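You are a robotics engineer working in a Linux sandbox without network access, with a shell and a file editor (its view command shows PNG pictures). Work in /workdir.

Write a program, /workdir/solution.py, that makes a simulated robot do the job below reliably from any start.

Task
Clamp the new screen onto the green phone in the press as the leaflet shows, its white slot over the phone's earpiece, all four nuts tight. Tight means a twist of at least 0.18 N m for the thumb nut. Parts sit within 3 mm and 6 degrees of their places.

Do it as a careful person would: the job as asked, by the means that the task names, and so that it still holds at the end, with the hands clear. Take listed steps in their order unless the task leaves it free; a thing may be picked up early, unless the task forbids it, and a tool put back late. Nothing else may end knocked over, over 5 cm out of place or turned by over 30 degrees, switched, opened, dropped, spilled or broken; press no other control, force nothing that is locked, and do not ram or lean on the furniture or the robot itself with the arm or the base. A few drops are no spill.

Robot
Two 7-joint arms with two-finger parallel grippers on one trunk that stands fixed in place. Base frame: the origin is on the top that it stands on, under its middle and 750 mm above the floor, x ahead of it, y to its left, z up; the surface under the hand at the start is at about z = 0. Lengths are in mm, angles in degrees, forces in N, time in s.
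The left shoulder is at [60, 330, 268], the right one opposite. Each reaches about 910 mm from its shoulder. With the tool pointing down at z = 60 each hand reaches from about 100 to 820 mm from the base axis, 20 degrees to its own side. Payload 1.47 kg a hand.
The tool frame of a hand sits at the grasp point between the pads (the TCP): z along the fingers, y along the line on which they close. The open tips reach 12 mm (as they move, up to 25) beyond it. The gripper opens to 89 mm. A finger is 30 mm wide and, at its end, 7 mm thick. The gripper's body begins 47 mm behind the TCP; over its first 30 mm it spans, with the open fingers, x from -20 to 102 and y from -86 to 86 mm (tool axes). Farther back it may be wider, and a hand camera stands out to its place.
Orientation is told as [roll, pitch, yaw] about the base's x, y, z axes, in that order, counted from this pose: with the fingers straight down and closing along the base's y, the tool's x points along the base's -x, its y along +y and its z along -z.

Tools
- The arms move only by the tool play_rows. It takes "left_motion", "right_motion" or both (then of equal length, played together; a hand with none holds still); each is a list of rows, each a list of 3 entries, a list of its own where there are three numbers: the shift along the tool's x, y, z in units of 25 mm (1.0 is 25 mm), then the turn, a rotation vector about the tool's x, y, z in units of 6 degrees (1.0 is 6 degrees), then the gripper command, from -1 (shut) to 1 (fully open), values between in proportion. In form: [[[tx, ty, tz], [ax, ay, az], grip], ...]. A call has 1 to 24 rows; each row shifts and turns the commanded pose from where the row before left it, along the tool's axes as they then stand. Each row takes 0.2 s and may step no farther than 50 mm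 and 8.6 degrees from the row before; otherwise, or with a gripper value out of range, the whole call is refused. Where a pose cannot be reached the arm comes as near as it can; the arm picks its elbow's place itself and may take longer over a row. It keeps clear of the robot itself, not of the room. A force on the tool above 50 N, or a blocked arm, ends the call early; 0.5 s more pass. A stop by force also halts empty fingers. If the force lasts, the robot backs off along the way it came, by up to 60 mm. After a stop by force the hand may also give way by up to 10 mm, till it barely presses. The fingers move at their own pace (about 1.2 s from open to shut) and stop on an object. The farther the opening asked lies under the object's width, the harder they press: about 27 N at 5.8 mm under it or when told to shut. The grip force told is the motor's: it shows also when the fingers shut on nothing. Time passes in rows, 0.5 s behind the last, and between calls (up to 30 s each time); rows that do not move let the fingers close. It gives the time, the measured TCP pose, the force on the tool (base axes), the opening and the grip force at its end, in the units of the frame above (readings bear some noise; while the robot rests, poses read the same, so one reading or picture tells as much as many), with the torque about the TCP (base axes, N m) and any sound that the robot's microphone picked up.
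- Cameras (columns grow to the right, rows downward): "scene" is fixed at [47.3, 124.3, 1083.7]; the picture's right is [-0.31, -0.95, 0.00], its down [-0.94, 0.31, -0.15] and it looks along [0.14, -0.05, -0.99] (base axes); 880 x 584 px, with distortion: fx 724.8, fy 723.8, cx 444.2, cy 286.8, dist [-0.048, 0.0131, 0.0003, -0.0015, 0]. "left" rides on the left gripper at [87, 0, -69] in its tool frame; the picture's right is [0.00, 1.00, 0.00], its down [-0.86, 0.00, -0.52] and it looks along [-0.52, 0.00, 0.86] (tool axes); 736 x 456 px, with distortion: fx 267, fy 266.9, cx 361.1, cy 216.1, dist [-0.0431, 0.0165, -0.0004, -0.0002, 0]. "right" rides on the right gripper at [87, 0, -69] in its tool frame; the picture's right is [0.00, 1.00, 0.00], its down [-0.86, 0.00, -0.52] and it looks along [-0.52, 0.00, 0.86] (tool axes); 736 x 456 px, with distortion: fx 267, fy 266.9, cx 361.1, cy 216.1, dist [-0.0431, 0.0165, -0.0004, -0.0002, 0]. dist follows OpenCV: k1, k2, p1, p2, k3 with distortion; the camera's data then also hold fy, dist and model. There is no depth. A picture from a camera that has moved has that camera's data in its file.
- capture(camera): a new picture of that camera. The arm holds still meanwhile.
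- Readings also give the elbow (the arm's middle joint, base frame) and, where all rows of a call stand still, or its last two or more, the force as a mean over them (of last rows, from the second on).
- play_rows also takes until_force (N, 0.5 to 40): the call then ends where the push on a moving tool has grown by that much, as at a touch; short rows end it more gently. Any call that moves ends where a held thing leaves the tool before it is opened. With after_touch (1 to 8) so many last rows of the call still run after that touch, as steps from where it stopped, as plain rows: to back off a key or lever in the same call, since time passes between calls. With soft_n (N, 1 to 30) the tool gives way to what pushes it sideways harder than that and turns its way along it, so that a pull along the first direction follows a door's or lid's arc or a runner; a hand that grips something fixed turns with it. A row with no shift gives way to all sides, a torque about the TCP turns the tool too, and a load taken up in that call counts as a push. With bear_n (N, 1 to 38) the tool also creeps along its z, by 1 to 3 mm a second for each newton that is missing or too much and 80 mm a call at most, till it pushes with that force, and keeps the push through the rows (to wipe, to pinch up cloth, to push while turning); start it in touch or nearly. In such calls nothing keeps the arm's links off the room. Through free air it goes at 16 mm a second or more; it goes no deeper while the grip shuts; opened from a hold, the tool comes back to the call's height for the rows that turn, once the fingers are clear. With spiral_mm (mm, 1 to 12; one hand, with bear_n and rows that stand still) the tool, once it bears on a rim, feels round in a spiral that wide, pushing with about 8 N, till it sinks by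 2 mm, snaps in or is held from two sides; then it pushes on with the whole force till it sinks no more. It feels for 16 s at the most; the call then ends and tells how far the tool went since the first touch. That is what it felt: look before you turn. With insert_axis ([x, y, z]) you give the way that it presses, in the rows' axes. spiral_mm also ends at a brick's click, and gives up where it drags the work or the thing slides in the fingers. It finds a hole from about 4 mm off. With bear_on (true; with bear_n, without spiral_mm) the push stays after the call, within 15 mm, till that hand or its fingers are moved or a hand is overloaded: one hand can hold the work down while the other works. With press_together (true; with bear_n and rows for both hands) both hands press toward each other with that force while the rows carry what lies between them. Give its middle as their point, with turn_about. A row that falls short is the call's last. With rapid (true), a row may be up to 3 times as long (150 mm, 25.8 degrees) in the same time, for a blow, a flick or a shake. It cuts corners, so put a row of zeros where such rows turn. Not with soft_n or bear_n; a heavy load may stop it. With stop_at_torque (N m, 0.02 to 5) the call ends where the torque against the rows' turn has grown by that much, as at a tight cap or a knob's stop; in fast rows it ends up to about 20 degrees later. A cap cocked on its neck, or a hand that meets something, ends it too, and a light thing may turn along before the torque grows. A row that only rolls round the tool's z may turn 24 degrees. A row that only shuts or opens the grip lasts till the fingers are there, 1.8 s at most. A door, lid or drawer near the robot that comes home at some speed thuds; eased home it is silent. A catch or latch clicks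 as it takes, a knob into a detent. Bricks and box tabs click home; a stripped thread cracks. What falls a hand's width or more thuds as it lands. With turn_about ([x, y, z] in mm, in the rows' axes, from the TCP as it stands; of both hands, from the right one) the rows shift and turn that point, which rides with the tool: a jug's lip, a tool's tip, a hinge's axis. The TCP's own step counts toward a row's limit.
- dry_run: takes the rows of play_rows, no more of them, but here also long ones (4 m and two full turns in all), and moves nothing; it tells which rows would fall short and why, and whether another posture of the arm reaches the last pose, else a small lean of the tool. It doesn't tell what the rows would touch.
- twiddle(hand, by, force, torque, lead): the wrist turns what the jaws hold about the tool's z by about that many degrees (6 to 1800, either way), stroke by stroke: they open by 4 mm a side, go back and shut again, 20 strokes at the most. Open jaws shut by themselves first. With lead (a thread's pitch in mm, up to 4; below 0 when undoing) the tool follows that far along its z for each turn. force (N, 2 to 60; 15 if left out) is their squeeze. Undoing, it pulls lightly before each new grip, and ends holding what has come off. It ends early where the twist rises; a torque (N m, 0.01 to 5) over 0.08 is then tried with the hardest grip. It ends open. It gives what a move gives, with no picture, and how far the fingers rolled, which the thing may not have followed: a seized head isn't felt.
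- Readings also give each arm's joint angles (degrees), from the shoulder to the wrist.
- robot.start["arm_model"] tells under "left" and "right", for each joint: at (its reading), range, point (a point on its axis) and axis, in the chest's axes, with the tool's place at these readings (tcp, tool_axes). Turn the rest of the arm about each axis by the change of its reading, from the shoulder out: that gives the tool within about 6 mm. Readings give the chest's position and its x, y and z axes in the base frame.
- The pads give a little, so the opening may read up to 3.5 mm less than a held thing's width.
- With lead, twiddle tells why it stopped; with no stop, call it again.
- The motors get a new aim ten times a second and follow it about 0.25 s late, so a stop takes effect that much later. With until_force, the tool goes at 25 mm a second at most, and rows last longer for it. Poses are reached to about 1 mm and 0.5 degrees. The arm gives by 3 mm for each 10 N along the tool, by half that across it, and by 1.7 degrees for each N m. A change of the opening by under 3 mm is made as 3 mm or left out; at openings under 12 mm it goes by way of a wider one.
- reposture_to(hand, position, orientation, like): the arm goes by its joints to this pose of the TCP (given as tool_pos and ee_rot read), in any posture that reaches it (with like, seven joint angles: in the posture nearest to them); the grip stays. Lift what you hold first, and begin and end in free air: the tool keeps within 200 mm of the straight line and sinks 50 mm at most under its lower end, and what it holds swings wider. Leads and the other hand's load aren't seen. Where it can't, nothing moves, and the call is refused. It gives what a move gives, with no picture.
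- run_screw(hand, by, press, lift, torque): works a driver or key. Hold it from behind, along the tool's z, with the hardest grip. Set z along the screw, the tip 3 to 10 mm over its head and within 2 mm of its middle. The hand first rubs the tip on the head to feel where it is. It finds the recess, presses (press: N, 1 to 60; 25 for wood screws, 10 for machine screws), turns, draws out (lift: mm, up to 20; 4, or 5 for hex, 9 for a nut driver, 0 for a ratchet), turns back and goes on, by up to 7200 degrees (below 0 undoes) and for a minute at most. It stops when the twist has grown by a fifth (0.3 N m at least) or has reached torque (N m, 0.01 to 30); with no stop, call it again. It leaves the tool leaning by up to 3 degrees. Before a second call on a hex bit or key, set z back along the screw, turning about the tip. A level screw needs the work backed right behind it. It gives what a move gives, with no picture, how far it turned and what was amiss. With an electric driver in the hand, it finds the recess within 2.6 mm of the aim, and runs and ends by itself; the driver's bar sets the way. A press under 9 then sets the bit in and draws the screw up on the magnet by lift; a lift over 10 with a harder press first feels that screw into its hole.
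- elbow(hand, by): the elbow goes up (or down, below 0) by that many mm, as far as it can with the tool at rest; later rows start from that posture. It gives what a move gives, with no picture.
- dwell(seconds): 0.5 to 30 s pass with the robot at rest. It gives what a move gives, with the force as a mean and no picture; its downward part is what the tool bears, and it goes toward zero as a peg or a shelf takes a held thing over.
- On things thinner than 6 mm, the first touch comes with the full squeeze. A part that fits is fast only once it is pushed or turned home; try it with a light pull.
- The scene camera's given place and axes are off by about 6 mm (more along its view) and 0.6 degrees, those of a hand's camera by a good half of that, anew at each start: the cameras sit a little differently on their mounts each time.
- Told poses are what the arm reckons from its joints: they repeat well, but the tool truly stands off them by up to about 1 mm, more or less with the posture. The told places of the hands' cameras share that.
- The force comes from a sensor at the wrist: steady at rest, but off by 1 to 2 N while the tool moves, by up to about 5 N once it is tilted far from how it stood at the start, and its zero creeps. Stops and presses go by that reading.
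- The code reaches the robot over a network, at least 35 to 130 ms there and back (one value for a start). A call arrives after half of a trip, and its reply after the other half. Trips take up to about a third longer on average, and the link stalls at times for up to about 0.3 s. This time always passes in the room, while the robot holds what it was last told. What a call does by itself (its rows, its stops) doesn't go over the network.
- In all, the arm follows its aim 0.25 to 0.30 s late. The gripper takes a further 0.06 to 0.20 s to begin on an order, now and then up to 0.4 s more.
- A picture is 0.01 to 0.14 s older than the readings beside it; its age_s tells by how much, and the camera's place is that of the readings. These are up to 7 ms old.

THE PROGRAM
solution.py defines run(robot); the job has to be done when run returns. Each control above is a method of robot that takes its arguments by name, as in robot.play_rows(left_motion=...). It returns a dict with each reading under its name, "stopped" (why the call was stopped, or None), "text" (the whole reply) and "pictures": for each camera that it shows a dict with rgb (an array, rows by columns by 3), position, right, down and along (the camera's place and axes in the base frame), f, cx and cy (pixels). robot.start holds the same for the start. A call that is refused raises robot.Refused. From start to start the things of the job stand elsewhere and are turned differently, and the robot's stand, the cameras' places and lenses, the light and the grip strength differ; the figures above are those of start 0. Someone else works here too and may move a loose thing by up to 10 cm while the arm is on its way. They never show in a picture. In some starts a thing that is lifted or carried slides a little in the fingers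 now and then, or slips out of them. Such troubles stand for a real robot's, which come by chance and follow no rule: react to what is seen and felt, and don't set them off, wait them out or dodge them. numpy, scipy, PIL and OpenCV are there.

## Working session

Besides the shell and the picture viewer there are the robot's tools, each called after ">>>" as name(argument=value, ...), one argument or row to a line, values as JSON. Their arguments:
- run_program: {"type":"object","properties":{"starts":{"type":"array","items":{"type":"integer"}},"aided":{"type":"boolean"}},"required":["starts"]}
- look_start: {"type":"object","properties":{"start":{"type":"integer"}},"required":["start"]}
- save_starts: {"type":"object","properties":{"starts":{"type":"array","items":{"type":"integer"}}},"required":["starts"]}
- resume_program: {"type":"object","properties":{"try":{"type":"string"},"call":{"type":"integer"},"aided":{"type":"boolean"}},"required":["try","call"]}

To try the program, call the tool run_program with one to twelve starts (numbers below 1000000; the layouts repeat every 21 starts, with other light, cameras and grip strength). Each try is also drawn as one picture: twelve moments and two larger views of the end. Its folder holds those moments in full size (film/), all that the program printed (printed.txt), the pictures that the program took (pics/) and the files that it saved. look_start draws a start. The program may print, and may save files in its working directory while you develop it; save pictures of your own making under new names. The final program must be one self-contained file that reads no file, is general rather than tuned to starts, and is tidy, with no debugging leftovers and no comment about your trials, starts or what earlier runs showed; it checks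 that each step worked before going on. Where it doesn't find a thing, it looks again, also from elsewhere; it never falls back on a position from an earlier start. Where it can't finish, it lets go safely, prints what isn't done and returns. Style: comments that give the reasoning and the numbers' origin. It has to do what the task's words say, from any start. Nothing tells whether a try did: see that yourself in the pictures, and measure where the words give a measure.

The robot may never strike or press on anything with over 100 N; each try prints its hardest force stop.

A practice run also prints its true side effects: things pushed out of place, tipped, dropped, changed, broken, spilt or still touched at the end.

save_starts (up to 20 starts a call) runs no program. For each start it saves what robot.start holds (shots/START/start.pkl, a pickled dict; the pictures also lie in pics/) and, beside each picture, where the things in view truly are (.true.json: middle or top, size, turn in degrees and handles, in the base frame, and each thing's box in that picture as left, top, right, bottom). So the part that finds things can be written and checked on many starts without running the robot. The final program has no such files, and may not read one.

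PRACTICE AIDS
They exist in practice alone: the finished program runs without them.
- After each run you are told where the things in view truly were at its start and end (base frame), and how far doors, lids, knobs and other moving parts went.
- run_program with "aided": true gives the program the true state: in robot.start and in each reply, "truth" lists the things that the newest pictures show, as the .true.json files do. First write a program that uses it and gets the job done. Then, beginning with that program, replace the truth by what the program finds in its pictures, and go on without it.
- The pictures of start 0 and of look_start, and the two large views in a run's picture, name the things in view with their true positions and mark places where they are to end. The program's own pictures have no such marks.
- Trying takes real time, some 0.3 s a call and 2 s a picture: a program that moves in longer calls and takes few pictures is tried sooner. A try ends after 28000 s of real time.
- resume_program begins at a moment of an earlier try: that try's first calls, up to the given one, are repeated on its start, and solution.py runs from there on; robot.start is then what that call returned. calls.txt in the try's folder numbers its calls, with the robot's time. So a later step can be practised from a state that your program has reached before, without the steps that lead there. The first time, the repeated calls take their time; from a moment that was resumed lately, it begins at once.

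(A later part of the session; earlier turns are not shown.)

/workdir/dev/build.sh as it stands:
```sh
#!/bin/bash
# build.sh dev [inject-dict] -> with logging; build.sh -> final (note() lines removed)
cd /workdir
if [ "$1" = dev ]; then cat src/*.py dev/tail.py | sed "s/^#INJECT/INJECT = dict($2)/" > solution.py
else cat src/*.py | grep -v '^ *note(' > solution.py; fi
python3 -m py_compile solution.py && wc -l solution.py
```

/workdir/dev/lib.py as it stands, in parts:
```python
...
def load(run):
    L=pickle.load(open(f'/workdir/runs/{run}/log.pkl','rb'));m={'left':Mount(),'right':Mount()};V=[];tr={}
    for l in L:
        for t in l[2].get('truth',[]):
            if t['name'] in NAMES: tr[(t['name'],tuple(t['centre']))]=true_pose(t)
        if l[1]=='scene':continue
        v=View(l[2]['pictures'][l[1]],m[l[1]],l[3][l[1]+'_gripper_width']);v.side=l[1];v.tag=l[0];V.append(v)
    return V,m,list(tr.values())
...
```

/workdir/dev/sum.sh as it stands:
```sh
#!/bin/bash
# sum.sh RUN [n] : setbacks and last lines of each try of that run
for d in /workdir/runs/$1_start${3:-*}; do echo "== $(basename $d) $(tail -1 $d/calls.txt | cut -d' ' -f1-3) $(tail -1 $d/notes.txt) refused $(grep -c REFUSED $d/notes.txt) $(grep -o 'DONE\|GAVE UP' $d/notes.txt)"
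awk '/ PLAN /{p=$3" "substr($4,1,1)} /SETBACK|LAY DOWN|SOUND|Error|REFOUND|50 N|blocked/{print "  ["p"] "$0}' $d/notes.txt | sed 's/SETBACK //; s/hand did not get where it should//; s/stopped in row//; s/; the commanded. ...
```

>>> resume_program(
  try="049_start314",
  call=463,
  aided=true,
)

```text
start 314: the program ran to its end; ended at 1098 s after 193 calls; force stops 0; side effects: none; picture: runs/051_start314/film.png
truly, at the start (base frame, mm): press base middle [349.0, 207.0, 32.0], turned 177.0 degrees; corner stop middle [110.0, 127.0, 10.0], turned -18.0 degrees; corner stop middle [186.0, 148.0, 10.0], turned -153.0 degrees; corner stop middle [171.0, 283.0, 10.0], turned 52.0 degrees; silicone pad middle [459.0, -7.0, 3.0], turned -85.0 degrees; screenless phone middle [159.0, 458.0, 4.0], turned -24.0 degrees; new screen middle [350.0, 382.0, 13.0], turned -89.0 degrees; press plate middle [535.0, 463.0, 5.0], turned -111.0 degrees; clamp bar middle [333.0, 55.0, 6.0], turned -147.0 degrees; clamp bar middle [274.0, -55.0, 6.0], turned -89.0 degrees; thick washer middle [242.0, -97.0, 12.0], turned -90.0 degrees; thick washer middle [292.0, -97.0, 12.0], turned -90.0 degrees; thick washer middle [342.0, -97.0, 12.0], turned -90.0 degrees; thick washer middle [392.0, -97.0, 12.0], turned -90.0 degrees; thumb nut middle [375.0, -205.0, 8.0], turned -80.0 degrees; thumb nut middle [89.0, -186.0, 8.0], turned -43.0 degrees
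truly, at the end (base frame, mm): press base middle [349.0, 206.0, 32.0], turned 177.0 degrees; corner stop middle [439.0, 84.0, 10.0], turned 33.0 degrees; corner stop middle [283.0, 242.0, 24.0], turned 87.0 degrees; corner stop middle [280.0, 177.0, 24.0], turned 178.0 degrees; corner stop middle [452.0, 173.0, 18.0], turned 3.0 degrees; silicone pad middle [356.0, 207.0, 17.0], turned -1.0 degrees; screenless phone middle [355.0, 207.0, 24.0], turned -1.0 degrees; new screen middle [355.0, 207.0, 27.0], turned -1.0 degrees; press plate middle [349.0, 206.0, 33.0], turned 178.0 degrees; clamp bar middle [389.0, 204.0, 44.0], turned -3.0 degrees; clamp bar middle [309.0, 209.0, 44.0], turned -3.0 degrees; thick washer middle [242.0, -97.0, 12.0], turned -90.0 degrees; thick washer middle [292.0, -97.0, 12.0], turned -90.0 degrees; thick washer middle [342.0, -97.0, 12.0], turned -90.0 degrees; thick washer middle [392.0, -97.0, 12.0], turned -90.0 degrees; thumb nut middle [375.0, -205.0, 8.0], turned -80.0 degrees
The screen is clamped on the phone, and all four nuts are tight.
```

```bash
cd /workdir && grep 'PLAN\|SETB\|REFOUND\|grip\|DRAG\|DONE\|GAVE\|Err\|placed\|SOUND' runs/051_start314/notes.txt | cut -c1-130 | head -50
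```

```text
470 REFOUND bar [218 158 12.0] 90 None 0.86 [[[225 159 12.0] 90 0.00]]
470 PLAN bar left [380 198 50] None 4.1 9.5 40 [22 -2.0 -0.72 145 4.0 46 105]
478 grip -0.10 [-0.10 0.30 0.40]
489 REFOUND bar [371 99 23] 88 None 0.80 [[[373 105 22] 89 0.00]]
489 PLAN bar left [218 158 12.0] None 5.6 0.00 40 [92 -33 -61 172 -51 38 -3.2]
497 grip -0.10 [0.40 0.30 0.20]
509 REFOUND bar [238 110 0.00] 0.00 None 0.91 []
509 PLAN bar right [238 110 0.00] 0 0.95 0.00 0.00 [69 20 -0.71 128 0.46 32 -82]
523 grip 0.10 [0.20 1.1 0.80]
534 placed [0.06 -0.13 -0.42 -0.37 0.09 -0.16] 0.70
534 PLAN bar left [371 99 23] None 4.4 9.9 40 [37 0.70 -0.92 154 -18.3 18.3 42]
547 grip -0.10 [0.10 0.70 1.0]
558 REFOUND bar [371 95 22] 83 None 0.77 [[[371 102 23] 82 0.00]]
558 PLAN bar left [371 95 22] None 3.8 12.1 40 [39 3.3 1.3 149 -26 27 60]
566 grip -0.10 [0.30 0.60 0.00]
577 REFOUND bar [370 96 21] 82 None 0.76 [[[370 102 22] 82 0.00]]
577 PLAN bar left [370 96 21] None 3.8 12.2 40 [39 3.6 1.4 148 -26 28 59]
585 grip -0.10 [0.30 0.60 0.70]
596 REFOUND bar [370 96 22] 88 None 0.68 [[[370 102 22] 90 0.00]]
596 PLAN bar left [370 96 22] None 3.8 9.7 40 [38 1.4 -0.02 152 -20 21 54]
604 grip -0.10 [0.40 0.20 0.30]
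615 REFOUND bar [370 93 21] 83 None 0.72 [[[370 99 22] 84 0.00]]
615 PLAN bar left [370 93 21] None 3.8 11.5 40 [39 3.4 1.2 148 -25 27 60]
623 grip -0.10 [0.30 0.50 0.20]
635 REFOUND bar [368 93 0.00] 0.00 None 0.91 [[[368 93 6.0] 0 0.00]]
635 PLAN bar left [368 93 0.00] 1 2.0 0.00 0.00 [38 7.8 -0.09 146 0.01 26 -142]
644 grip 0.10 [0.10 0.80 0.90]
655 placed [-0.09 0.47 0.16 -0.23 -0.25 0.29] 0.78
656 DONE
```

```bash
cd /workdir && python3 - <<'E'
import pickle
s,L=pickle.load(open('runs/051_start314/rec.pkl','rb'))
def show(r,tag):
    print(tag,[(t['name'].split()[-1],t['centre'],t.get('yaw'),t.get('tilt')) for t in r.get('truth',[]) if 'stop' in t['name'] or 'bar' in t['name'] or 'pad' in t['name']])
show(s,'start')
for i in (3,25,95): show(L[i][2],i)
E
```

```text
start [('stop', [427.0, 96.0, 10.0], 37.0, 180), ('stop', [280.0, 177.0, 24.0], 178.0, 0), ('stop', [439.0, 175.0, 24.0], -3.0, 0), ('pad', [356.0, 207.0, 17.0], -1.0, 0), ('bar', [372.0, 204.0, 50.0], -156.0, 90), ('bar', [225.0, 159.0, 12.0], -173.0, 90)]
3 [('stop', [427.0, 96.0, 10.0], 37.0, 180), ('stop', [283.0, 242.0, 24.0], 87.0, 0), ('stop', [280.0, 177.0, 24.0], 178.0, 0), ('stop', [439.0, 175.0, 24.0], -3.0, 0), ('pad', [356.0, 207.0, 17.0], -1.0, 0), ('bar', [372.0, 204.0, 50.0], -156.0, 90), ('bar', [225.0, 159.0, 12.0], -173.0, 90)]
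25 [('stop', [428.0, 95.0, 10.0], 37.0, 180), ('stop', [283.0, 242.0, 24.0], 87.0, 0), ('stop', [280.0, 177.0, 24.0], 178.0, 0), ('stop', [459.0, 169.0, 15.0], 105.0, 90), ('pad', [356.0, 207.0, 17.0], -1.0, 0), ('bar', [373.0, 105.0, 22.0], 172.0, 89), ('bar', [225.0, 159.0, 12.0], -173.0, 90)]
95 [('stop', [431.0, 90.0, 10.0], 38.0, 180), ('stop', [283.0, 242.0, 24.0], 87.0, 0), ('stop', [280.0, 177.0, 24.0], 178.0, 0), ('stop', [459.0, 169.0, 15.0], 105.0, 90), ('pad', [356.0, 207.0, 17.0], -1.0, 0), ('bar', [371.0, 102.0, 23.0], -143.0, 82), ('bar', [309.0, 209.0, 44.0], -3.0, 180)]
```

```bash
cd /workdir && mkdir -p bak/052 && cp src/*.py bak/052/ && dev/build.sh dev
```

```text
2654 solution.py
```

>>> run_program(
  starts=[315,316,317,318,319,320,321],
)

```text
start 315: the program ran to its end; ended at 1560 s after 559 calls; force stops 0; side effects: none; picture: runs/052_start315/film.png
truly, at the start (base frame, mm): press base middle [397.0, 226.0, 32.0], turned -5.0 degrees; corner stop middle [88.0, 110.0, 10.0], turned 123.0 degrees; corner stop middle [187.0, 290.0, 10.0], turned -121.0 degrees; corner stop middle [317.0, 479.0, 10.0], turned -166.0 degrees; corner stop middle [203.0, 222.0, 10.0], turned -112.0 degrees; silicone pad middle [440.0, 57.0, 3.0], turned -71.0 degrees; screenless phone middle [202.0, 449.0, 4.0], turned -115.0 degrees; new screen middle [354.0, 380.0, 13.0], turned -90.0 degrees; press plate middle [504.0, 427.0, 5.0], turned 178.0 degrees; clamp bar middle [287.0, 52.0, 6.0], turned 159.0 degrees; clamp bar middle [160.0, -99.0, 6.0], turned 131.0 degrees; thick washer middle [242.0, -97.0, 12.0], turned -90.0 degrees; thick washer middle [292.0, -97.0, 12.0], turned -90.0 degrees; thick washer middle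 [342.0, -97.0, 12.0], turned -90.0 degrees; thick washer middle [392.0, -97.0, 12.0], turned -90.0 degrees; thumb nut middle [451.0, -81.0, 8.0], turned 16.0 degrees
truly, at the end (base frame, mm): press base middle [397.0, 226.0, 32.0], turned -5.0 degrees; corner stop middle [327.0, 199.0, 24.0], turned 175.0 degrees; corner stop middle [467.0, 253.0, 24.0], turned -4.0 degrees; corner stop middle [332.0, 263.0, 24.0], turned 85.0 degrees; corner stop middle [462.0, 188.0, 24.0], turned -95.0 degrees; silicone pad middle [398.0, 226.0, 16.0], turned -4.0 degrees; screenless phone middle [397.0, 225.0, 23.0], turned 176.0 degrees; new screen middle [397.0, 225.0, 26.0], turned 175.0 degrees; press plate middle [398.0, 226.0, 33.0], turned 175.0 degrees; clamp bar middle [358.0, 229.0, 44.0], turned 176.0 degrees; clamp bar middle [437.0, 223.0, 44.0], turned 175.0 degrees; thick washer middle [361.0, 276.0, 52.0], turned -34.0 degrees; thick washer middle [440.0, 270.0, 52.0], turned -35.0 degrees; thick washer middle [354.0, 181.0, 51.0], turned -65.0 degrees; thick washer middle [433.0, 175.0, 52.0], turned -66.0 degrees; thumb nut middle [433.0, 175.0, 62.0], turned -66.0 degrees
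The screen is clamped on the phone, and all four nuts are tight.

start 316: the program ran to its end; ended at 1614 s after 602 calls; force stops 0; side effects: none; picture: runs/052_start316/film.png
truly, at the start (base frame, mm): press base middle [345.0, 363.0, 32.0], turned 140.0 degrees; corner stop middle [435.0, 65.0, 10.0], turned -86.0 degrees; corner stop middle [303.0, 169.0, 10.0], turned -65.0 degrees; corner stop middle [181.0, 451.0, 10.0], turned 180.0 degrees; corner stop middle [174.0, 385.0, 10.0], turned -38.0 degrees; silicone pad middle [462.0, 165.0, 3.0], turned -88.0 degrees; screenless phone middle [159.0, 569.0, 4.0], turned -176.0 degrees; new screen middle [354.0, 580.0, 13.0], turned -90.0 degrees; press plate middle [440.0, 581.0, 5.0], turned -111.0 degrees; clamp bar middle [337.0, 225.0, 6.0], turned -90.0 degrees; clamp bar middle [68.0, 203.0, 6.0], turned -108.0 degrees; thick washer middle [242.0, 103.0, 12.0], turned -90.0 degrees; thick washer middle [306.0, 103.0, 12.0], turned -92.0 degrees; thick washer middle [342.0, 103.0, 12.0], turned -90.0 degrees; thick washer middle [392.0, 103.0, 12.0], turned -90.0 degrees; thumb nut middle [82.0, 62.0, 8.0], turned 100.0 degrees
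truly, at the end (base frame, mm): press base middle [345.0, 362.0, 32.0], turned 140.0 degrees; corner stop middle [417.0, 344.0, 24.0], turned -40.0 degrees; corner stop middle [376.0, 295.0, 24.0], turned -130.0 degrees; corner stop middle [272.0, 381.0, 24.0], turned 140.0 degrees; corner stop middle [314.0, 431.0, 24.0], turned 51.0 degrees; screenless phone middle [345.0, 363.0, 23.0], turned 140.0 degrees; new screen middle [345.0, 363.0, 27.0], turned 140.0 degrees; press plate middle [347.0, 363.0, 33.0], turned 140.0 degrees; clamp bar middle [376.0, 336.0, 44.0], turned -40.0 degrees; clamp bar middle [315.0, 388.0, 44.0], turned -40.0 degrees; thick washer middle [283.0, 351.0, 51.0], turned -73.0 degrees; thick washer middle [345.0, 425.0, 52.0], turned -42.0 degrees; thick washer middle [345.0, 300.0, 51.0], turned -71.0 degrees; thumb nut middle [283.0, 351.0, 61.0], turned 95.0 degrees; thumb nut middle [345.0, 425.0, 62.0], turned 66.0 degrees; thumb nut middle [345.0, 300.0, 61.0], turned -24.0 degrees
The screen is clamped on the phone, and all four nuts are tight.

start 317: the program ran to its end; ended at 1630 s after 571 calls; force stops 0; side effects: none; picture: runs/052_start317/film.png
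truly, at the start (base frame, mm): press base middle [361.0, 297.0, 32.0], turned -99.0 degrees; corner stop middle [460.0, 73.0, 10.0], turned 16.0 degrees; corner stop middle [126.0, -75.0, 10.0], turned 42.0 degrees; corner stop middle [225.0, 346.0, 10.0], turned 98.0 degrees; silicone pad middle [556.0, -25.0, 3.0], turned 74.0 degrees; screenless phone middle [224.0, 536.0, 4.0], turned -131.0 degrees; new screen middle [354.0, 480.0, 13.0], turned -90.0 degrees; press plate middle [477.0, 603.0, 5.0], turned 44.0 degrees; clamp bar middle [284.0, 97.0, 6.0], turned -9.0 degrees; clamp bar middle [130.0, 79.0, 6.0], turned -40.0 degrees; thick washer middle [242.0, 3.0, 12.0], turned -90.0 degrees; thick washer middle [292.0, 3.0, 12.0], turned -90.0 degrees; thick washer middle [342.0, 3.0, 12.0], turned -90.0 degrees; thick washer middle [392.0, 3.0, 12.0], turned -90.0 degrees; thumb nut middle [235.0, -173.0, 8.0], turned 39.0 degrees; thumb nut middle [373.0, 107.0, 8.0], turned -15.0 degrees
truly, at the end (base frame, mm): press base middle [361.0, 297.0, 32.0], turned -98.0 degrees; corner stop middle [319.0, 235.0, 24.0], turned 171.0 degrees; corner stop middle [339.0, 368.0, 24.0], turned 82.0 degrees; corner stop middle [383.0, 226.0, 24.0], turned -98.0 degrees; corner stop middle [403.0, 359.0, 24.0], turned -8.0 degrees; silicone pad middle [360.0, 296.0, 16.0], turned 82.0 degrees; screenless phone middle [361.0, 297.0, 23.0], turned 81.0 degrees; press plate middle [362.0, 297.0, 33.0], turned 82.0 degrees; clamp bar middle [355.0, 257.0, 44.0], turned 82.0 degrees; clamp bar middle [367.0, 335.0, 44.0], turned -99.0 degrees; thick washer middle [319.0, 344.0, 52.0], turned -39.0 degrees; thick washer middle [308.0, 264.0, 52.0], turned -67.0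 degrees; thick washer middle [414.0, 329.0, 52.0], turned -38.0 degrees; thumb nut middle [319.0, 344.0, 62.0], turned 23.0 degrees; thumb nut middle [307.0, 264.0, 62.0], turned -81.0 degrees; thumb nut middle [402.0, 250.0, 62.0], turned 9.0 degrees
The screen is clamped on the phone, and all four nuts are tight.

start 318: the program ran to its end; ended at 1520 s after 584 calls; force stops 0; side effects: none; picture: runs/052_start318/film.png
truly, at the start (base frame, mm): press base middle [325.0, 378.0, 32.0], turned -88.0 degrees; corner stop middle [468.0, 283.0, 10.0], turned 124.0 degrees; corner stop middle [281.0, 208.0, 10.0], turned 112.0 degrees; corner stop middle [194.0, 294.0, 10.0], turned -168.0 degrees; silicone pad middle [466.0, 172.0, 3.0], turned -89.0 degrees; new screen middle [354.0, 580.0, 13.0], turned -90.0 degrees; press plate middle [488.0, 666.0, 5.0], turned 55.0 degrees; clamp bar middle [130.0, 189.0, 6.0], turned 36.0 degrees; clamp bar middle [342.0, -13.0, 6.0], turned -91.0 degrees; thick washer middle [242.0, 103.0, 12.0], turned -90.0 degrees; thick washer middle [292.0, 103.0, 12.0], turned -90.0 degrees; thick washer middle [342.0, 103.0, 12.0], turned -90.0 degrees; thick washer middle [392.0, 103.0, 12.0], turned -90.0 degrees; thumb nut middle [110.0, 76.0, 8.0], turned -106.0 degrees; thumb nut middle [471.0, 71.0, 8.0], turned -32.0 degrees; thumb nut middle [117.0, 18.0, 8.0], turned 47.0 degrees
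truly, at the end (base frame, mm): press base middle [324.0, 378.0, 32.0], turned -87.0 degrees; corner stop middle [360.0, 312.0, 24.0], turned -89.0 degrees; corner stop middle [294.0, 309.0, 24.0], turned -177.0 degrees; corner stop middle [289.0, 444.0, 24.0], turned 93.0 degrees; corner stop middle [353.0, 447.0, 24.0], turned 2.0 degrees; silicone pad middle [323.0, 378.0, 16.0], turned -87.0 degrees; screenless phone middle [324.0, 378.0, 23.0], turned 93.0 degrees; press plate middle [325.0, 378.0, 33.0], turned 93.0 degrees; clamp bar middle [321.0, 418.0, 44.0], turned 93.0 degrees; clamp bar middle [326.0, 337.0, 44.0], turned -87.0 degrees; thick washer middle [278.0, 336.0, 52.0], turned -90.0 degrees; thick washer middle [275.0, 415.0, 52.0], turned -57.0 degrees; thick washer middle [370.0, 420.0, 52.0], turned -23.0 degrees; thick washer middle [374.0, 340.0, 52.0], turned -57.0 degrees; thumb nut middle [278.0, 336.0, 62.0], turned 166.0 degrees; thumb nut middle [374.0, 340.0, 62.0], turned -74.0 degrees
The screen is clamped on the phone, and all four nuts are tight.

start 319: the program ran to its end; ended at 1576 s after 589 calls; force stops 0; side effects: none; picture: runs/052_start319/film.png
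truly, at the start (base frame, mm): press base middle [368.0, 370.0, 32.0], turned -57.0 degrees; corner stop middle [68.0, 152.0, 10.0], turned 2.0 degrees; corner stop middle [212.0, 365.0, 10.0], turned -64.0 degrees; corner stop middle [187.0, 274.0, 10.0], turned 26.0 degrees; silicone pad middle [375.0, 156.0, 3.0], turned -8.0 degrees; screenless phone middle [229.0, 551.0, 4.0], turned 6.0 degrees; new screen middle [349.0, 575.0, 13.0], turned -92.0 degrees; press plate middle [469.0, 682.0, 5.0], turned 165.0 degrees; clamp bar middle [341.0, 226.0, 6.0], turned -91.0 degrees; clamp bar middle [143.0, 219.0, 6.0], turned -95.0 degrees; thick washer middle [242.0, 103.0, 12.0], turned -90.0 degrees; thick washer middle [292.0, 103.0, 12.0], turned -90.0 degrees; thick washer middle [342.0, 103.0, 12.0], turned -90.0 degrees; thick washer middle [381.0, 102.0, 12.0], turned -92.0 degrees; thumb nut middle [127.0, 46.0, 8.0], turned -105.0 degrees; thumb nut middle [562.0, 33.0, 8.0], turned -33.0 degrees
truly, at the end (base frame, mm): press base middle [368.0, 369.0, 32.0], turned -57.0 degrees; corner stop middle [377.0, 295.0, 24.0], turned -147.0 degrees; corner stop middle [359.0, 443.0, 24.0], turned 35.0 degrees; corner stop middle [304.0, 408.0, 24.0], turned 123.0 degrees; corner stop middle [432.0, 330.0, 24.0], turned -57.0 degrees; silicone pad middle [368.0, 370.0, 16.0], turned -57.0 degrees; screenless phone middle [369.0, 369.0, 23.0], turned -57.0 degrees; press plate middle [368.0, 368.0, 33.0], turned 123.0 degrees; clamp bar middle [389.0, 337.0, 44.0], turned -57.0 degrees; clamp bar middle [346.0, 402.0, 44.0], turned -57.0 degrees; thick washer middle [305.0, 376.0, 52.0], turned -26.0 degrees; thick washer middle [386.0, 429.0, 52.0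], turned -34.0 degrees; thick washer middle [430.0, 362.0, 52.0], turned -60.0 degrees; thumb nut middle [306.0, 377.0, 62.0], turned -103.0 degrees; thumb nut middle [386.0, 429.0, 62.0], turned -58.0 degrees; thumb nut middle [430.0, 362.0, 62.0], turned -118.0 degrees
The screen is clamped on the phone, and all four nuts are tight.

start 320: the program ran to its end; ended at 2371 s after 794 calls; force stops 0; side effects: none; picture: runs/052_start320/film.png
truly, at the start (base frame, mm): press base middle [357.0, 375.0, 32.0], turned -90.0 degrees; corner stop middle [216.0, 507.0, 10.0], turned -148.0 degrees; corner stop middle [183.0, 429.0, 10.0], turned 103.0 degrees; corner stop middle [473.0, 343.0, 10.0], turned 32.0 degrees; corner stop middle [284.0, 509.0, 10.0], turned 76.0 degrees; silicone pad middle [467.0, 170.0, 3.0], turned -90.0 degrees; screenless phone middle [103.0, 524.0, 4.0], turned 101.0 degrees; new screen middle [354.0, 580.0, 13.0], turned -90.0 degrees; press plate middle [440.0, 575.0, 5.0], turned -90.0 degrees; clamp bar middle [360.0, 203.0, 6.0], turned -41.0 degrees; clamp bar middle [178.0, 223.0, 6.0], turned 136.0 degrees; thick washer middle [247.0, 102.0, 12.0], turned -87.0 degrees; thick washer middle [292.0, 103.0, 12.0], turned -90.0 degrees; thick washer middle [342.0, 103.0, 12.0], turned -90.0 degrees; thick washer middle [392.0, 103.0, 12.0], turned -90.0 degrees; thumb nut middle [283.0, 40.0, 8.0], turned 99.0 degrees
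truly, at the end (base frame, mm): press base middle [358.0, 376.0, 32.0], turned -90.0 degrees; corner stop middle [389.0, 308.0, 24.0], turned -91.0 degrees; corner stop middle [325.0, 308.0, 24.0], turned 180.0 degrees; corner stop middle [326.0, 443.0, 24.0], turned 91.0 degrees; corner stop middle [391.0, 443.0, 24.0], turned -1.0 degrees; silicone pad middle [358.0, 376.0, 16.0], turned -90.0 degrees; screenless phone middle [358.0, 376.0, 23.0], turned -91.0 degrees; press plate middle [357.0, 376.0, 33.0], turned -90.0 degrees; clamp bar middle [358.0, 335.0, 44.0], turned -90.0 degrees; clamp bar middle [357.0, 415.0, 44.0], turned -90.0 degrees; thick washer middle [310.0, 336.0, 52.0], turned -9.0 degrees; thick washer middle [310.0, 415.0, 52.0], turned -29.0 degrees; thick washer middle [405.0, 415.0, 52.0], turned -34.0 degrees; thick washer middle [405.0, 335.0, 52.0], turned -60.0 degrees; thumb nut middle [405.0, 335.0, 62.0], turned 78.0 degrees; thumb nut middle [310.0, 416.0, 61.0], turned 44.0 degrees
The screen is clamped on the phone, and all four nuts are tight.

start 321: the program ran to its end; ended at 1514 s after 575 calls; force stops 0; side effects: none; picture: runs/052_start321/film.png
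truly, at the start (base frame, mm): press base middle [318.0, 65.0, 32.0], turned 77.0 degrees; corner stop middle [181.0, -242.0, 10.0], turned -141.0 degrees; corner stop middle [112.0, -156.0, 10.0], turned 151.0 degrees; corner stop middle [100.0, -2.0, 10.0], turned 146.0 degrees; corner stop middle [190.0, 66.0, 10.0], turned 38.0 degrees; silicone pad middle [464.0, -100.0, 3.0], turned -91.0 degrees; screenless phone middle [273.0, 271.0, 4.0], turned -92.0 degrees; new screen middle [354.0, 280.0, 13.0], turned -90.0 degrees; press plate middle [415.0, 422.0, 5.0], turned -3.0 degrees; clamp bar middle [346.0, -86.0, 6.0], turned -95.0 degrees; clamp bar middle [327.0, -143.0, 6.0], turned -97.0 degrees; thick washer middle [242.0, -197.0, 12.0], turned -90.0 degrees; thick washer middle [292.0, -197.0, 12.0], turned -90.0 degrees; thick washer middle [342.0, -197.0, 12.0], turned -90.0 degrees; thick washer middle [392.0, -197.0, 12.0], turned -90.0 degrees; thumb nut middle [213.0, -107.0, 8.0], turned 81.0 degrees
truly, at the end (base frame, mm): press base middle [317.0, 66.0, 32.0], turned 76.0 degrees; corner stop middle [270.0, 8.0, 24.0], turned 166.0 degrees; corner stop middle [333.0, -7.0, 24.0], turned -104.0 degrees; corner stop middle [364.0, 124.0, 24.0], turned -13.0 degrees; corner stop middle [301.0, 139.0, 24.0], turned 77.0 degrees; silicone pad middle [316.0, 67.0, 16.0], turned -103.0 degrees; screenless phone middle [317.0, 66.0, 23.0], turned -103.0 degrees; press plate middle [318.0, 66.0, 33.0], turned -104.0 degrees; clamp bar middle [308.0, 26.0, 44.0], turned -104.0 degrees; clamp bar middle [327.0, 104.0, 44.0], turned -103.0 degrees; thick washer middle [261.0, 38.0, 52.0], turned -76.0 degrees; thick washer middle [280.0, 116.0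, 52.0], turned -75.0 degrees; thick washer middle [354.0, 15.0, 52.0], turned -79.0 degrees; thick washer middle [373.0, 93.0, 52.0], turned -73.0 degrees; thumb nut middle [261.0, 38.0, 62.0], turned 10.0 degrees; thumb nut middle [280.0, 116.0, 62.0], turned -81.0 degrees
The screen is clamped on the phone, and all four nuts are tight.
```

```bash
cd /workdir && dev/sum.sh 052 10
```

```text
== 052_start315 559 1559.6 s cpu 57 refused 0 DONE
  [pad r] 161 LAY DOWN [438 64 0.00]
  [pad r] 165 the pad is not where it was
  [pad r] 173 REFOUND pad [439 62 0.00] 0.00 None 0.87 []
== 052_start316 602 1614.3 s cpu 76 refused 0 DONE
  [stop l] 73 the stop is not where it was
  [stop l] 80 REFOUND stop [360 48 0.00] 0.00 None 0.89 []
  [nut r] 500 the right  ( 3 : the held thing left the tool; the c
  [nut r] 507 REFOUND nut [104 60 0.00] 0.00 None 0.90 []
== 052_start317 568 1630.1 s cpu 60 refused 3 DONE
  [stop r] 48 the stop is not where it was
  [stop r] 55 REFOUND stop [487 16.2 0.00] 0.00 None 0.75 []
  [stop r] 118 there is no free way for the right hand
== 052_start318 584 1520.0 s cpu 56 refused 0 DONE
== 052_start319 589 1575.9 s cpu 57 refused 0 DONE
== 052_start320 788 2371.3 s cpu 68 refused 6 DONE
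  [pad l] 158 the left  ( 10 : the held thing left the tool; the co
  [pad l] 165 REFOUND pad [465 317 0.00] 0.00 None 0.86 []
  [pad l] 177 the left  ( 7 : the held thing left the tool; the com
  [pad l] 184 REFOUND pad [467 251 0.00] 0.00 None 0.80 []
  [bar r] 318 there is no free way for the right hand
  [bar r] 328 there is no free way for the right hand
== 052_start321 575 1513.8 s cpu 58 refused 0 DONE
  [nut r] 463 LAY DOWN [432 100 0.00]
  [nut r] 467 the nut has slid in the fingers
  [nut r] 474 REFOUND nut [433 99 0.00] 0.00 None 0.84 []
  [nut r] 550 NUT 0 [-0.26 0.21] 53 0.85
```

```bash
cd /workdir && ls runs | tail -2 && for d in runs/052_*; do echo $(basename $d) $(grep ' settled' $d/notes.txt | tail -1 | cut -d' ' -f3-) '|' $(grep ' twiddle' $d/notes.txt | tail -4 | grep -o 'about [0-9.]* N m\|rose to the torque' | tr '\n' ';'); done; cat src/a_geometry.py
```

```text
052_start320
052_start321
052_start315 [-0.71 0.30 0.42 -0.06 0.13 -0.02] 0.99 0.69 | rose to the torque;rose to the torque;rose to the torque;rose to the torque;
052_start316 [0.09 -0.05 1.0 0.04 -0.20 0.29] 0.99 2.8 | rose to the torque;rose to the torque;rose to the torque;rose to the torque;
052_start317 [1.1 -0.20 0.07 0.07 0.30 0.23] 0.99 3.0 | rose to the torque;rose to the torque;rose to the torque;rose to the torque;
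052_start318 [0.11 0.35 1.3 0.03 0.05 -0.11] 0.99 3.3 | rose to the torque;rose to the torque;rose to the torque;rose to the torque;
052_start319 [1.1 0.63 1.1 0.23 -0.02 -0.61] 0.87 3.8 | rose to the torque;rose to the torque;rose to the torque;rose to the torque;
052_start320 [-0.19 -0.35 1.1 0.01 -0.17 0.23] 0.91 4.0 | rose to the torque;rose to the torque;rose to the torque;rose to the torque;
052_start321 [-0.47 0.01 0.67 -0.10 0.26 -0.06] 1.0 3.0 | rose to the torque;rose to the torque;rose to the torque;rose to the torque;
"""Builds up the phone press as its leaflet shows: corner stops, pad, phone, screen, plate, bars, washers
and nuts, and then tightens the nuts crosswise.

The hands' cameras survey the table and are calibrated on the parts themselves. Each part is measured
again from close by, carried by whichever arm reaches both it and its seat (or else by way of the table),
set in by feel, and checked in a picture. A part that was moved or has slipped is searched for, and
turned back on its feet if need be.
"""
import collections
import contextlib
import functools
import itertools
import re

import cv2
import numpy as np
from scipy import ndimage
from scipy.spatial import ConvexHull
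from scipy.spatial.transform import Rotation


# --------------------------------------------------------------------------------------
# Poses: 4 x 4 matrices, in mm; angles are in degrees throughout.
# --------------------------------------------------------------------------------------

def frame(position=(0, 0, 0), axes=None):
    pose = np.eye(4)
    pose[:3, 3] = position
    if axes is not None:
        pose[:3, :3] = axes
    return pose


def shift(x=0.0, y=0.0, z=0.0):
    return frame((x, y, z))


def twist(motion):
    """A pose from six numbers: a shift and a rotation vector."""
    return frame(motion[:3], cv2.Rodrigues(np.radians(np.array(motion[3:], float)))[0])


def untwist(pose):
    return np.r_[pose[:3, 3], Rotation.from_matrix(pose[:3, :3]).as_rotvec(degrees=True)]


def turn(x=0.0, y=0.0, z=0.0):
    return twist((0, 0, 0, x, y, z))


def upright(x, y, yaw=0.0, z=0.0):
    return twist((x, y, z, 0, 0, yaw))


def inverse(pose):
    return np.linalg.inv(pose)


def nudged(pose, motion):
    """The pose shifted along the base's axes, and turned about them where it stands."""
    step = twist(motion)
    return frame(place_of(pose) + place_of(step), step[:3, :3] @ pose[:3, :3])


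def tilt_up(way):
    """The least turn that makes a direction point straight up."""
    axis = np.cross(way, (0, 0, 1))
    angle = np.degrees(np.arctan2(norm(axis), way[2]))
    return turn(*angle * unit(axis)) if norm(axis) > 1e-6 else turn(x=angle)


def apply(pose, points):
    return np.asarray(points, float) @ pose[:3, :3].T + pose[:3, 3]


def place_of(pose):
    return pose[:3, 3]


def yaw_of(pose):
    return np.degrees(np.arctan2(pose[1, 0], pose[0, 0]))


def lean_of(pose):
    """How far a pose's z axis is from the vertical, up or down."""
    return np.degrees(np.arccos(min(1.0, abs(pose[2, 2]))))


def wrap(angle, period=360.0):
    return (angle + period / 2) % period - period / 2


def norm(vectors):
    return np.linalg.norm(vectors, axis=-1)


def unit(vectors):
    return vectors / np.maximum(norm(vectors), 1e-9)[..., None]


def apart(a, b):
    """The distance and the angle between two poses."""
    step = untwist(inverse(a) @ b)
    return norm(step[:3]), norm(step[3:])


def blend(a, b, share):
    return a @ twist(share * untwist(inverse(a) @ b))


def raised(pose, by):
    return shift(z=by) @ pose


def at_least(pose, z):
    return raised(pose, max(z - pose[2, 3], 0))


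def backed(tool, by):
    """A tool's pose drawn back along its fingers."""
    return tool @ shift(z=-by)


def ramp(value, zero, one):
    """A soft threshold: 0 at `zero` and beyond, 1 at `one` and beyond."""
    return np.clip((value - zero) / (one - zero), 0, 1)


# The tool with its fingers straight down, from which the robot counts its orientation.
DOWN = turn(y=180)


def tool_pose(position, roll_pitch_yaw):
    return frame(position, Rotation.from_euler('xyz', roll_pitch_yaw, degrees=True).as_matrix()) @ DOWN


def roll_pitch_yaw(pose):
    return Rotation.from_matrix((pose @ DOWN)[:3, :3]).as_euler('xyz', degrees=True)
```

View /workdir/runs/052_start320/film.png

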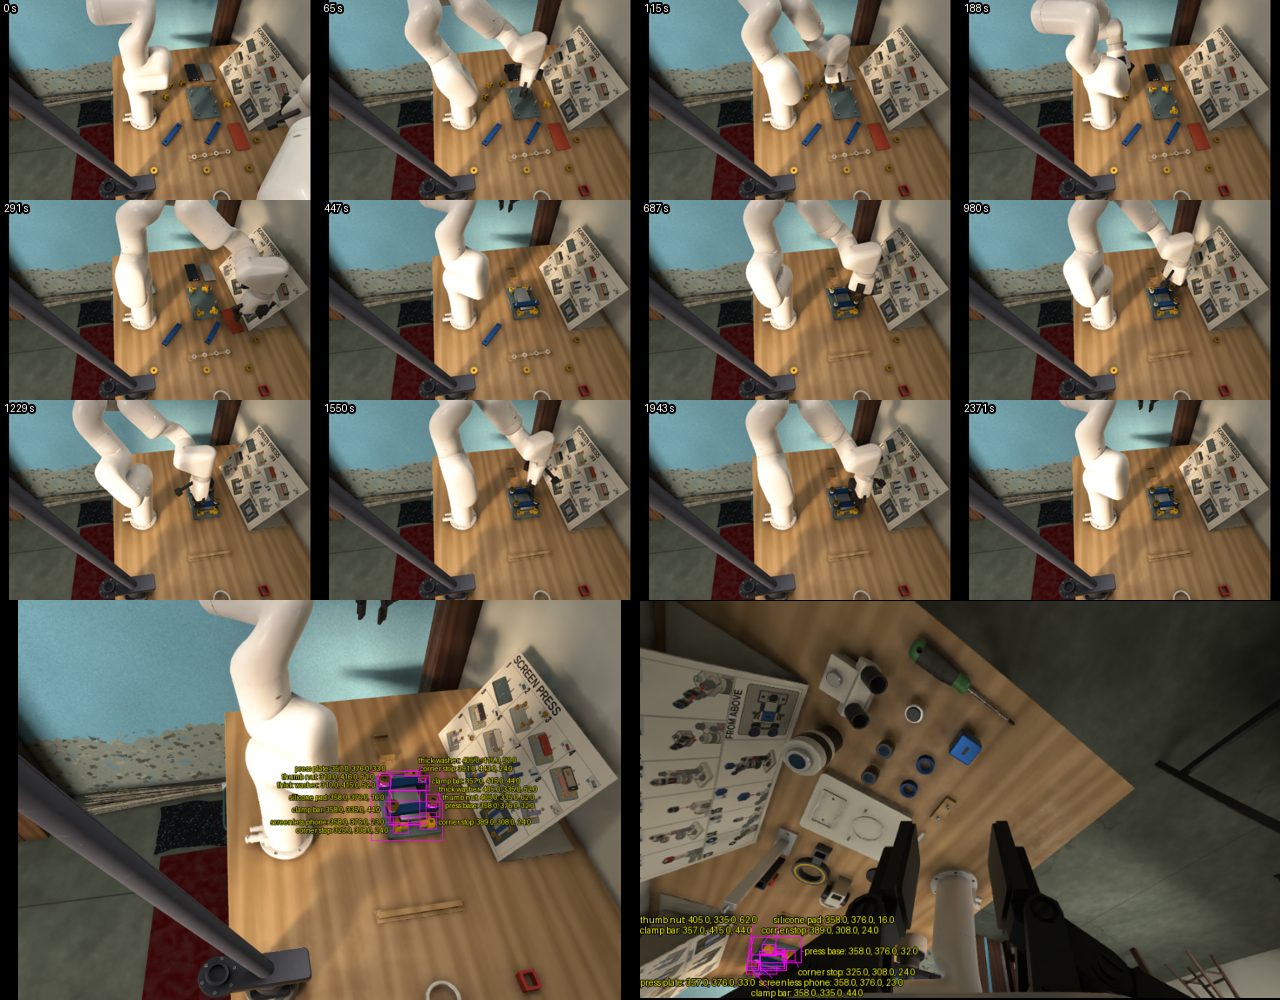

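```bash
cd /workdir && grep ' twiddle\| NUT\|CATCH' runs/052_start320/notes.txt | grep -v STOP | cut -c1-125 | tail -42; tail -12 runs/052_start320/calls.txt | cut -c1-200
```

```text
656 NUT 0 [0.11 0.23] 54 0.87
658 twiddle 51 59 the twist at the wrist rose to the torque asked for
662 NUT 2 [-0.43 -0.59] 52 0.91
664 twiddle 1.0 59 the twist at the wrist rose to the torque asked for
669 NUT 1 [0.06 -0.47] 53 0.87
671 twiddle 1.0 60 the twist at the wrist rose to the torque asked for
676 NUT 3 [-0.35 -0.83] 55 0.89
678 twiddle 10.0 60 the twist at the wrist rose to the torque asked for
682 NUT 0 [0.68 -0.03] 55 0.89
684 twiddle 322 60 the twist at the wrist rose to the torque asked for
689 NUT 2 [-1.1 -0.63] 54 0.87
691 twiddle 1.0 60 the twist at the wrist rose to the torque asked for
696 NUT 1 [-0.26 -0.50] 53 0.83
698 twiddle 79 59 the twist at the wrist rose to the torque asked for
703 NUT 3 [-0.51 -0.31] 55 0.94
705 twiddle 20 61 the twist at the wrist rose to the torque asked for
709 NUT 0 [-0.22 0.92] 54 0.98
711 twiddle 10.0 60 the twist at the wrist rose to the torque asked for
715 NUT 2 [-1.4 -0.92] 53 0.85
717 twiddle 50 59 the twist at the wrist rose to the torque asked for
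722 NUT 1 [0.42 -1.3] 54 0.93
724 twiddle 203 59 the twist at the wrist rose to the torque asked for
728 NUT 3 [0.41 -1.2] 55 0.87
730 twiddle 1.0 59 the twist at the wrist rose to the torque asked for
735 NUT 0 [-0.05 0.67] 54 0.89
737 twiddle 513 57 the twist at the wrist rose to the torque asked for
742 NUT 2 [-1.0 -1.2] 54 0.87
744 twiddle 1.0 61 the twist at the wrist rose to the torque asked for
749 NUT 1 [-0.08 -0.86] 53 0.89
751 twiddle 260 59 the twist at the wrist rose to the torque asked for
756 NUT 3 [-0.39 -0.19] 55 0.93
758 twiddle 203 61 the twist at the wrist rose to the torque asked for
762 NUT 0 [-0.16 0.49] 54 0.96
764 twiddle 571 57 the twist at the wrist rose to the torque asked for
769 NUT 2 [-1.1 -1.2] 54 0.91
771 twiddle 1.0 59 the twist at the wrist rose to the torque asked for
776 NUT 1 [-0.14 -0.89] 53 0.89
778 twiddle 1.0 59 the twist at the wrist rose to the torque asked for
783 NUT 3 [0.35 -1.1] 55 0.87
785 twiddle 10.0 61 the twist at the wrist rose to the torque asked for
789 NUT 0 [0.06 0.68] 54 0.93
791 twiddle 1.0 60 the twist at the wrist rose to the torque asked for
777 2334.2 s capture
778 2336.7 s play_rows
779 2349.2 s twiddle
780 2350.6 s play_rows
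781 2351.6 s play_rows
782 2352.9 s reposture_to
783 2353.0 s capture
784 2355.3 s play_rows
785 2367.4 s twiddle
786 2368.2 s play_rows
787 2369.2 s play_rows
788 2371.3 s reposture_to
```

```bash
cd /workdir && cat src/c_vision.py
```

```text
# --------------------------------------------------------------------------------------
# Pictures, and fitting shapes to their edges.
# --------------------------------------------------------------------------------------

# A hand's camera in the tool frame, as the robot's readings give it.
CAMERA = frame((87, 0, -70), np.array([(0, 1, 0), (-0.8560, 0, -0.5170), (-0.5170, 0, 0.8560)]).T)


class Mount:
    """What is learnt of a hand's camera: how it sits, how the arm stands off, how it sees the wood."""

    def __init__(self):
        self.camera, self.arm = np.eye(4), np.eye(4)
        self.known = False
        self.wood = None


class View:
    """A picture of a hand's camera."""

    def __init__(self, picture, mount, opening):
        self.rgb = picture['rgb']
        axes = np.array([picture['right'], picture['down'], picture['along']]).T
        self.told = frame(picture['position'], Rotation.from_matrix(axes).as_matrix())
        self.mount, self.opening = mount, opening
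        self.focal = np.array([picture['f'], picture.get('fy', picture['f'])])
        self.centre = np.array([picture['cx'], picture['cy']])
        self.distortion = picture.get('dist', (0, 0, 0, 0, 0))
        # Blur mixes light, not pixel values: only in linear light does an edge stay in its place.
        self.light = cv2.GaussianBlur((self.rgb.astype(np.float32) / 255) ** 2.2, (0, 0), 0.6)
        self.cache = {}

    @property
    def pose(self):
        return self.mount.arm @ self.told @ self.mount.camera

    @property
    def tool(self):
        return self.mount.arm @ self.told @ inverse(CAMERA)

    @property
    def hand(self):
        """The hand as a thing that hides others; widely, while the camera's place on it is unsure."""
        return hand_shape(round(self.opening), 1.5 if self.mount.known else 6.0), self.tool

    def pixels(self, points, camera=None):
        """Where points of the base frame show; those behind the camera fall far outside."""
        camera = self.pose if camera is None else camera
        seen = (points - camera[:3, 3]) @ camera[:3, :3]
        depth = np.maximum(seen[..., 2], 1e-3)
        x, y = seen[..., 0] / depth, seen[..., 1] / depth
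        k1, k2, p1, p2, k3 = self.distortion
        r = np.minimum(x * x + y * y, 4.0)
        radial = 1 + r * (k1 + r * (k2 + r * k3))
        bent = np.stack([x * radial + 2 * p1 * x * y + p2 * (r + 2 * x * x),
                         y * radial + p1 * (r + 2 * y * y) + 2 * p2 * x * y], -1)
        return np.clip(self.centre + self.focal * bent, -1e4, 1e4)

    def within(self, pixels, margin=4):
        size = np.array(self.rgb.shape[1::-1])
        return ((pixels > margin) & (pixels < size - 1 - margin)).all(-1)

    def cover(self, things):
        """A picture that is 1 where the things, each a (shape, pose), stand."""
        mask = np.zeros(self.rgb.shape[:2], np.uint8)
        camera = self.pose
        for shape, pose in things:
            for corners in shape.corners:
                # Filled with points, as the lens bends long edges and parts may lie behind it.
                pairs = corners[:, None] + (corners - corners[:, None]) * np.linspace(0, 0.5, 5)[:, None, None, None]
                points = apply(pose, (pairs if len(corners) <= 8 else corners).reshape(-1, 3))
                points = points[(points - place_of(camera)) @ camera[:3, 2] > 10]
                if len(points):
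                    fill(mask, self.pixels(points, camera))
        return mask

    @property
    def open_view(self):
        """1 where the picture isn't taken up by the hand."""
        if self.cache.get('known') != self.mount.known:
            self.cache.update(known=self.mount.known, open=1 - self.cover([self.hand]).astype(np.float32))
        return self.cache['open']

    @property
    def tints(self):
        """Red over green, blue over green and brightness, as logarithms: shade changes only the last."""
        red, green, blue = cv2.split(np.log(self.light + 0.004))
        return np.dstack([red - green, blue - green, (red + green + blue) / 3])

    def colour(self, name):
        """How much each pixel looks like that stuff, from 0 to 1."""
        if name not in self.cache:
            self.cache.update(colours(*cv2.split(self.tints - self.mount.wood)))
        return self.cache[name]

    def seek_colour(self, kind, press):
        """Makes the colour 'sought' that of a kind, the stricter one where the view shows the press."""
        plain = self.colour(COLOUR[kind])
        own = self.cache.get(kind, plain)
        self.cache['sought'] = np.where(self.cover(press) > 0, own, np.maximum(own, plain))


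def colours(red, blue, bright):
    """Sorts tints that are taken relative to the table's wood, which undoes a camera's colour cast.

    As (red, blue) the stuffs lie at: yellow plastic and brass (0, -1.4), the pad (1.5, 0), the bars (-2, 1.9), the
    press (-0.85, 0.8), the phone's shell (-1.25, 0.3), and all that is white, grey or black (-0.45, 0.6). The
    thresholds run about midway between them. Brass that glares drifts to (-0.55, 0), and the wood's
    grain runs out to (0.18, -0.32).
    """
    grain = np.clip((0.18 * red - 0.32 * blue) / 0.135, -0.3, 1)
    wood = ramp(np.hypot(red - 0.18 * grain, blue + 0.32 * grain), 0.32, 0.18)
    # Light and dark are judged against the wood nearby, since the lighting is uneven.
    bright = bright - cv2.blur(wood * bright, (101, 101)) / (cv2.blur(wood, (101, 101)) + 0.05)
    grey = ramp(np.hypot(red + 0.55, blue - 0.7), 0.6, 0.4)
    teal = grey * ramp(red, -0.55, -0.7) * ramp(bright, -2.0, -1.4)
    orange = ramp(red, 0.35, 0.55) * ramp(red, 1.3, 1.1) * ramp(blue, 0.0, -0.2)
    neutral, dark = grey * ramp(red, -0.8, -0.62), ramp(bright, -1.0, -1.6)
    found = {
        'wood': wood,
        'yellow': ramp(-blue - 1.2 * np.clip(red, -0.55, 0), 0.42, 0.75) * ramp(red, 0.9, 0.6),
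        'red': ramp(red, 0.8, 1.15) * ramp(blue, -0.6, -0.35),
        'blue': ramp(blue, 1.1, 1.45),
        'teal': teal,
        'orange': orange,
        'dark': grey * dark,
        'light': grey * ramp(bright, -1.5, -0.9),
        'white': grey * ramp(red, -0.7, -0.55) * ramp(bright, -0.5, 0.2),
        'grey': np.maximum(grey, orange),
        # On the press, the grey parts have to be told from its base and from each other. Glass may glare.
        'phone': np.maximum.reduce([neutral, orange, ramp(np.hypot(red + 1.25, blue - 0.3), 0.4, 0.25)]),
        'screen': neutral * (1 + dark) / 2,
        'plate': neutral * (1 - dark),
    }
    return {name: share.astype(np.float32) for name, share in found.items()}


def fill(mask, pixels):
    cv2.fillConvexPoly(mask, cv2.convexHull((16 * pixels).round().astype(np.int32)), 1, shift=4)


def sample(image, pixels, outside=0.0, smooth=cv2.INTER_LINEAR):
    """The image's values at an array of pixel places of two dimensions."""
    return cv2.remap(image, pixels.astype(np.float32), None, smooth,
                     borderMode=cv2.BORDER_CONSTANT, borderValue=(outside,) * 4)


def hidden_by(things, eye, points):
    hidden = np.zeros(len(points), bool)
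    for shape, pose in things:
        back = inverse(pose)
        hidden |= shape.hides(apply(back, eye), apply(back, points))
    return hidden


class Sight:
    """The edges of one shape that one view shows, and where the picture has them. With `behind`,
    only those that this thing would hide if it were there."""

    def __init__(self, view, shape, pose, others=(), behind=None):
        self.view = view
        eye = place_of(view.pose)
        own_eye = apply(inverse(pose), eye)
        edges = shape.edges
        toward = unit(own_eye - edges[:, :3])
        facing1, facing2 = (toward * edges[:, 6:9]).sum(1), (toward * edges[:, 9:12]).sum(1)
        shows = ((facing1 > 0) != (facing2 > 0)) | ((edges[:, 12] > 0) & (np.maximum(facing1, facing2) > 0))
        edges = edges[shows]
        points = apply(pose, edges[:, :3])
        clear = ~shape.hides(own_eye, edges[:, :3]) | (edges[:, 6:9] == edges[:, 9:12]).all(1)
        total = clear.sum()
        clear &= view.within(view.pixels(points)) & ~hidden_by([view.hand, *others], eye, points)
        self.share = clear.sum() / max(total, 1)
        if behind:
            clear &= hidden_by([behind], eye, points)
        self.points, self.ways = edges[clear, :3], edges[clear, 3:6]
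        self.weight = np.zeros(len(self.points))

    def seek(self, pose, camera, reach):
        """Finds each sample's edge in the picture, at most `reach` pixels across from it."""
        view = self.view
        pixels = view.pixels(apply(pose, self.points), camera)
        along = unit(view.pixels(apply(pose, self.points + 0.1 * self.ways), camera) - pixels)
        self.across = along[:, ::-1] * (-1, 1)
        steps = np.arange(-reach - 1, reach + 1.01, 0.5)
        lines = pixels[:, None] + self.across[:, None] * steps[:, None]
        profile = sum(sample(view.light, lines + k * along[:, None], smooth=cv2.INTER_CUBIC) for k in (-1, 0, 1)) / 3
        # The step in the light, relative to the light there: about 1 for a plain edge.
        slope = norm(profile[:, 2:] - profile[:, :-2]) * 4 / (abs(profile.mean((1, 2)))[:, None] + 0.006) ** 0.75
        before, here, after, steps = slope[:, :-2], slope[:, 1:-1], slope[:, 2:], steps[2:-2]
        merit = np.where((here >= before) & (here > after), here * np.exp(-(steps / reach) ** 2), 0)
        best = np.arange(len(merit)), merit.argmax(1)
        bend = np.minimum(before[best] - 2 * here[best] + after[best], -1e-6)
        offset = steps[best[1]] + 0.25 * (before[best] - after[best]) / bend
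        strength = np.where(merit[best] > 0, here[best], 0)
        self.weight = np.where(strength > 0.3, np.minimum(strength / 1.5, 1), 0)
        self.found = pixels + self.across * np.clip(offset, -reach, reach)[:, None]

    def misses(self, pose, camera):
        return ((self.view.pixels(apply(pose, self.points), camera) - self.found) * self.across).sum(1)


def adjust(sights, poses, spread, reaches):
    """Finds the numbers x for which the shapes' edges lie best on the pictures' edges.

    poses(x) gives a (shape's pose, camera's pose) for each sight. `spread` is how far each
    number is expected to be from zero; zero holds it. The search narrows through `reaches`.
    """
    spread = np.array(spread, float)
    x, free = np.zeros(len(spread)), np.flatnonzero(spread)
    used = [k for k, sight in enumerate(sights) if len(sight.points)]

    def misses(x):
        pairs = poses(x)
        return np.concatenate([sights[k].misses(*pairs[k]) for k in used])

    for reach in reaches if used else ():
        pairs = poses(x)
        for k in used:
            sights[k].seek(*pairs[k], reach)
        trust = np.concatenate([sights[k].weight for k in used]) ** 2
        miss = misses(x)
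        slopes = np.array([(misses(x + 0.01 * np.eye(len(x))[i]) - miss) / 0.01 for i in free]).T
        step = np.zeros(len(free))
        for _ in range(5):
            # Cauchy weights shed the samples that found another edge. A sample counts as good to a
            # pixel only, because neighbouring samples share their errors.
            weight = trust / (1 + ((miss + slopes @ step) / (reach / 4)) ** 2)
            prior = spread[free] ** -2.0
            step = -np.linalg.solve(slopes.T @ (slopes * weight[:, None]) + np.diag(prior),
                                    slopes.T @ (weight * miss) + prior * x[free])
        x[free] += step
    return x


def hits(sights, pose):
    """For each sample of the edges in view, whether the picture has it within a pixel of its place."""
    found = []
    for sight in sights:
        if len(sight.points):
            sight.seek(pose, None, 2.0)
            found.extend((sight.weight > 0) & (abs(sight.misses(pose, None)) < 0.9))
    return found


def agreement(sights, pose):
    return np.mean(hits(sights, pose) or 0.0)
```

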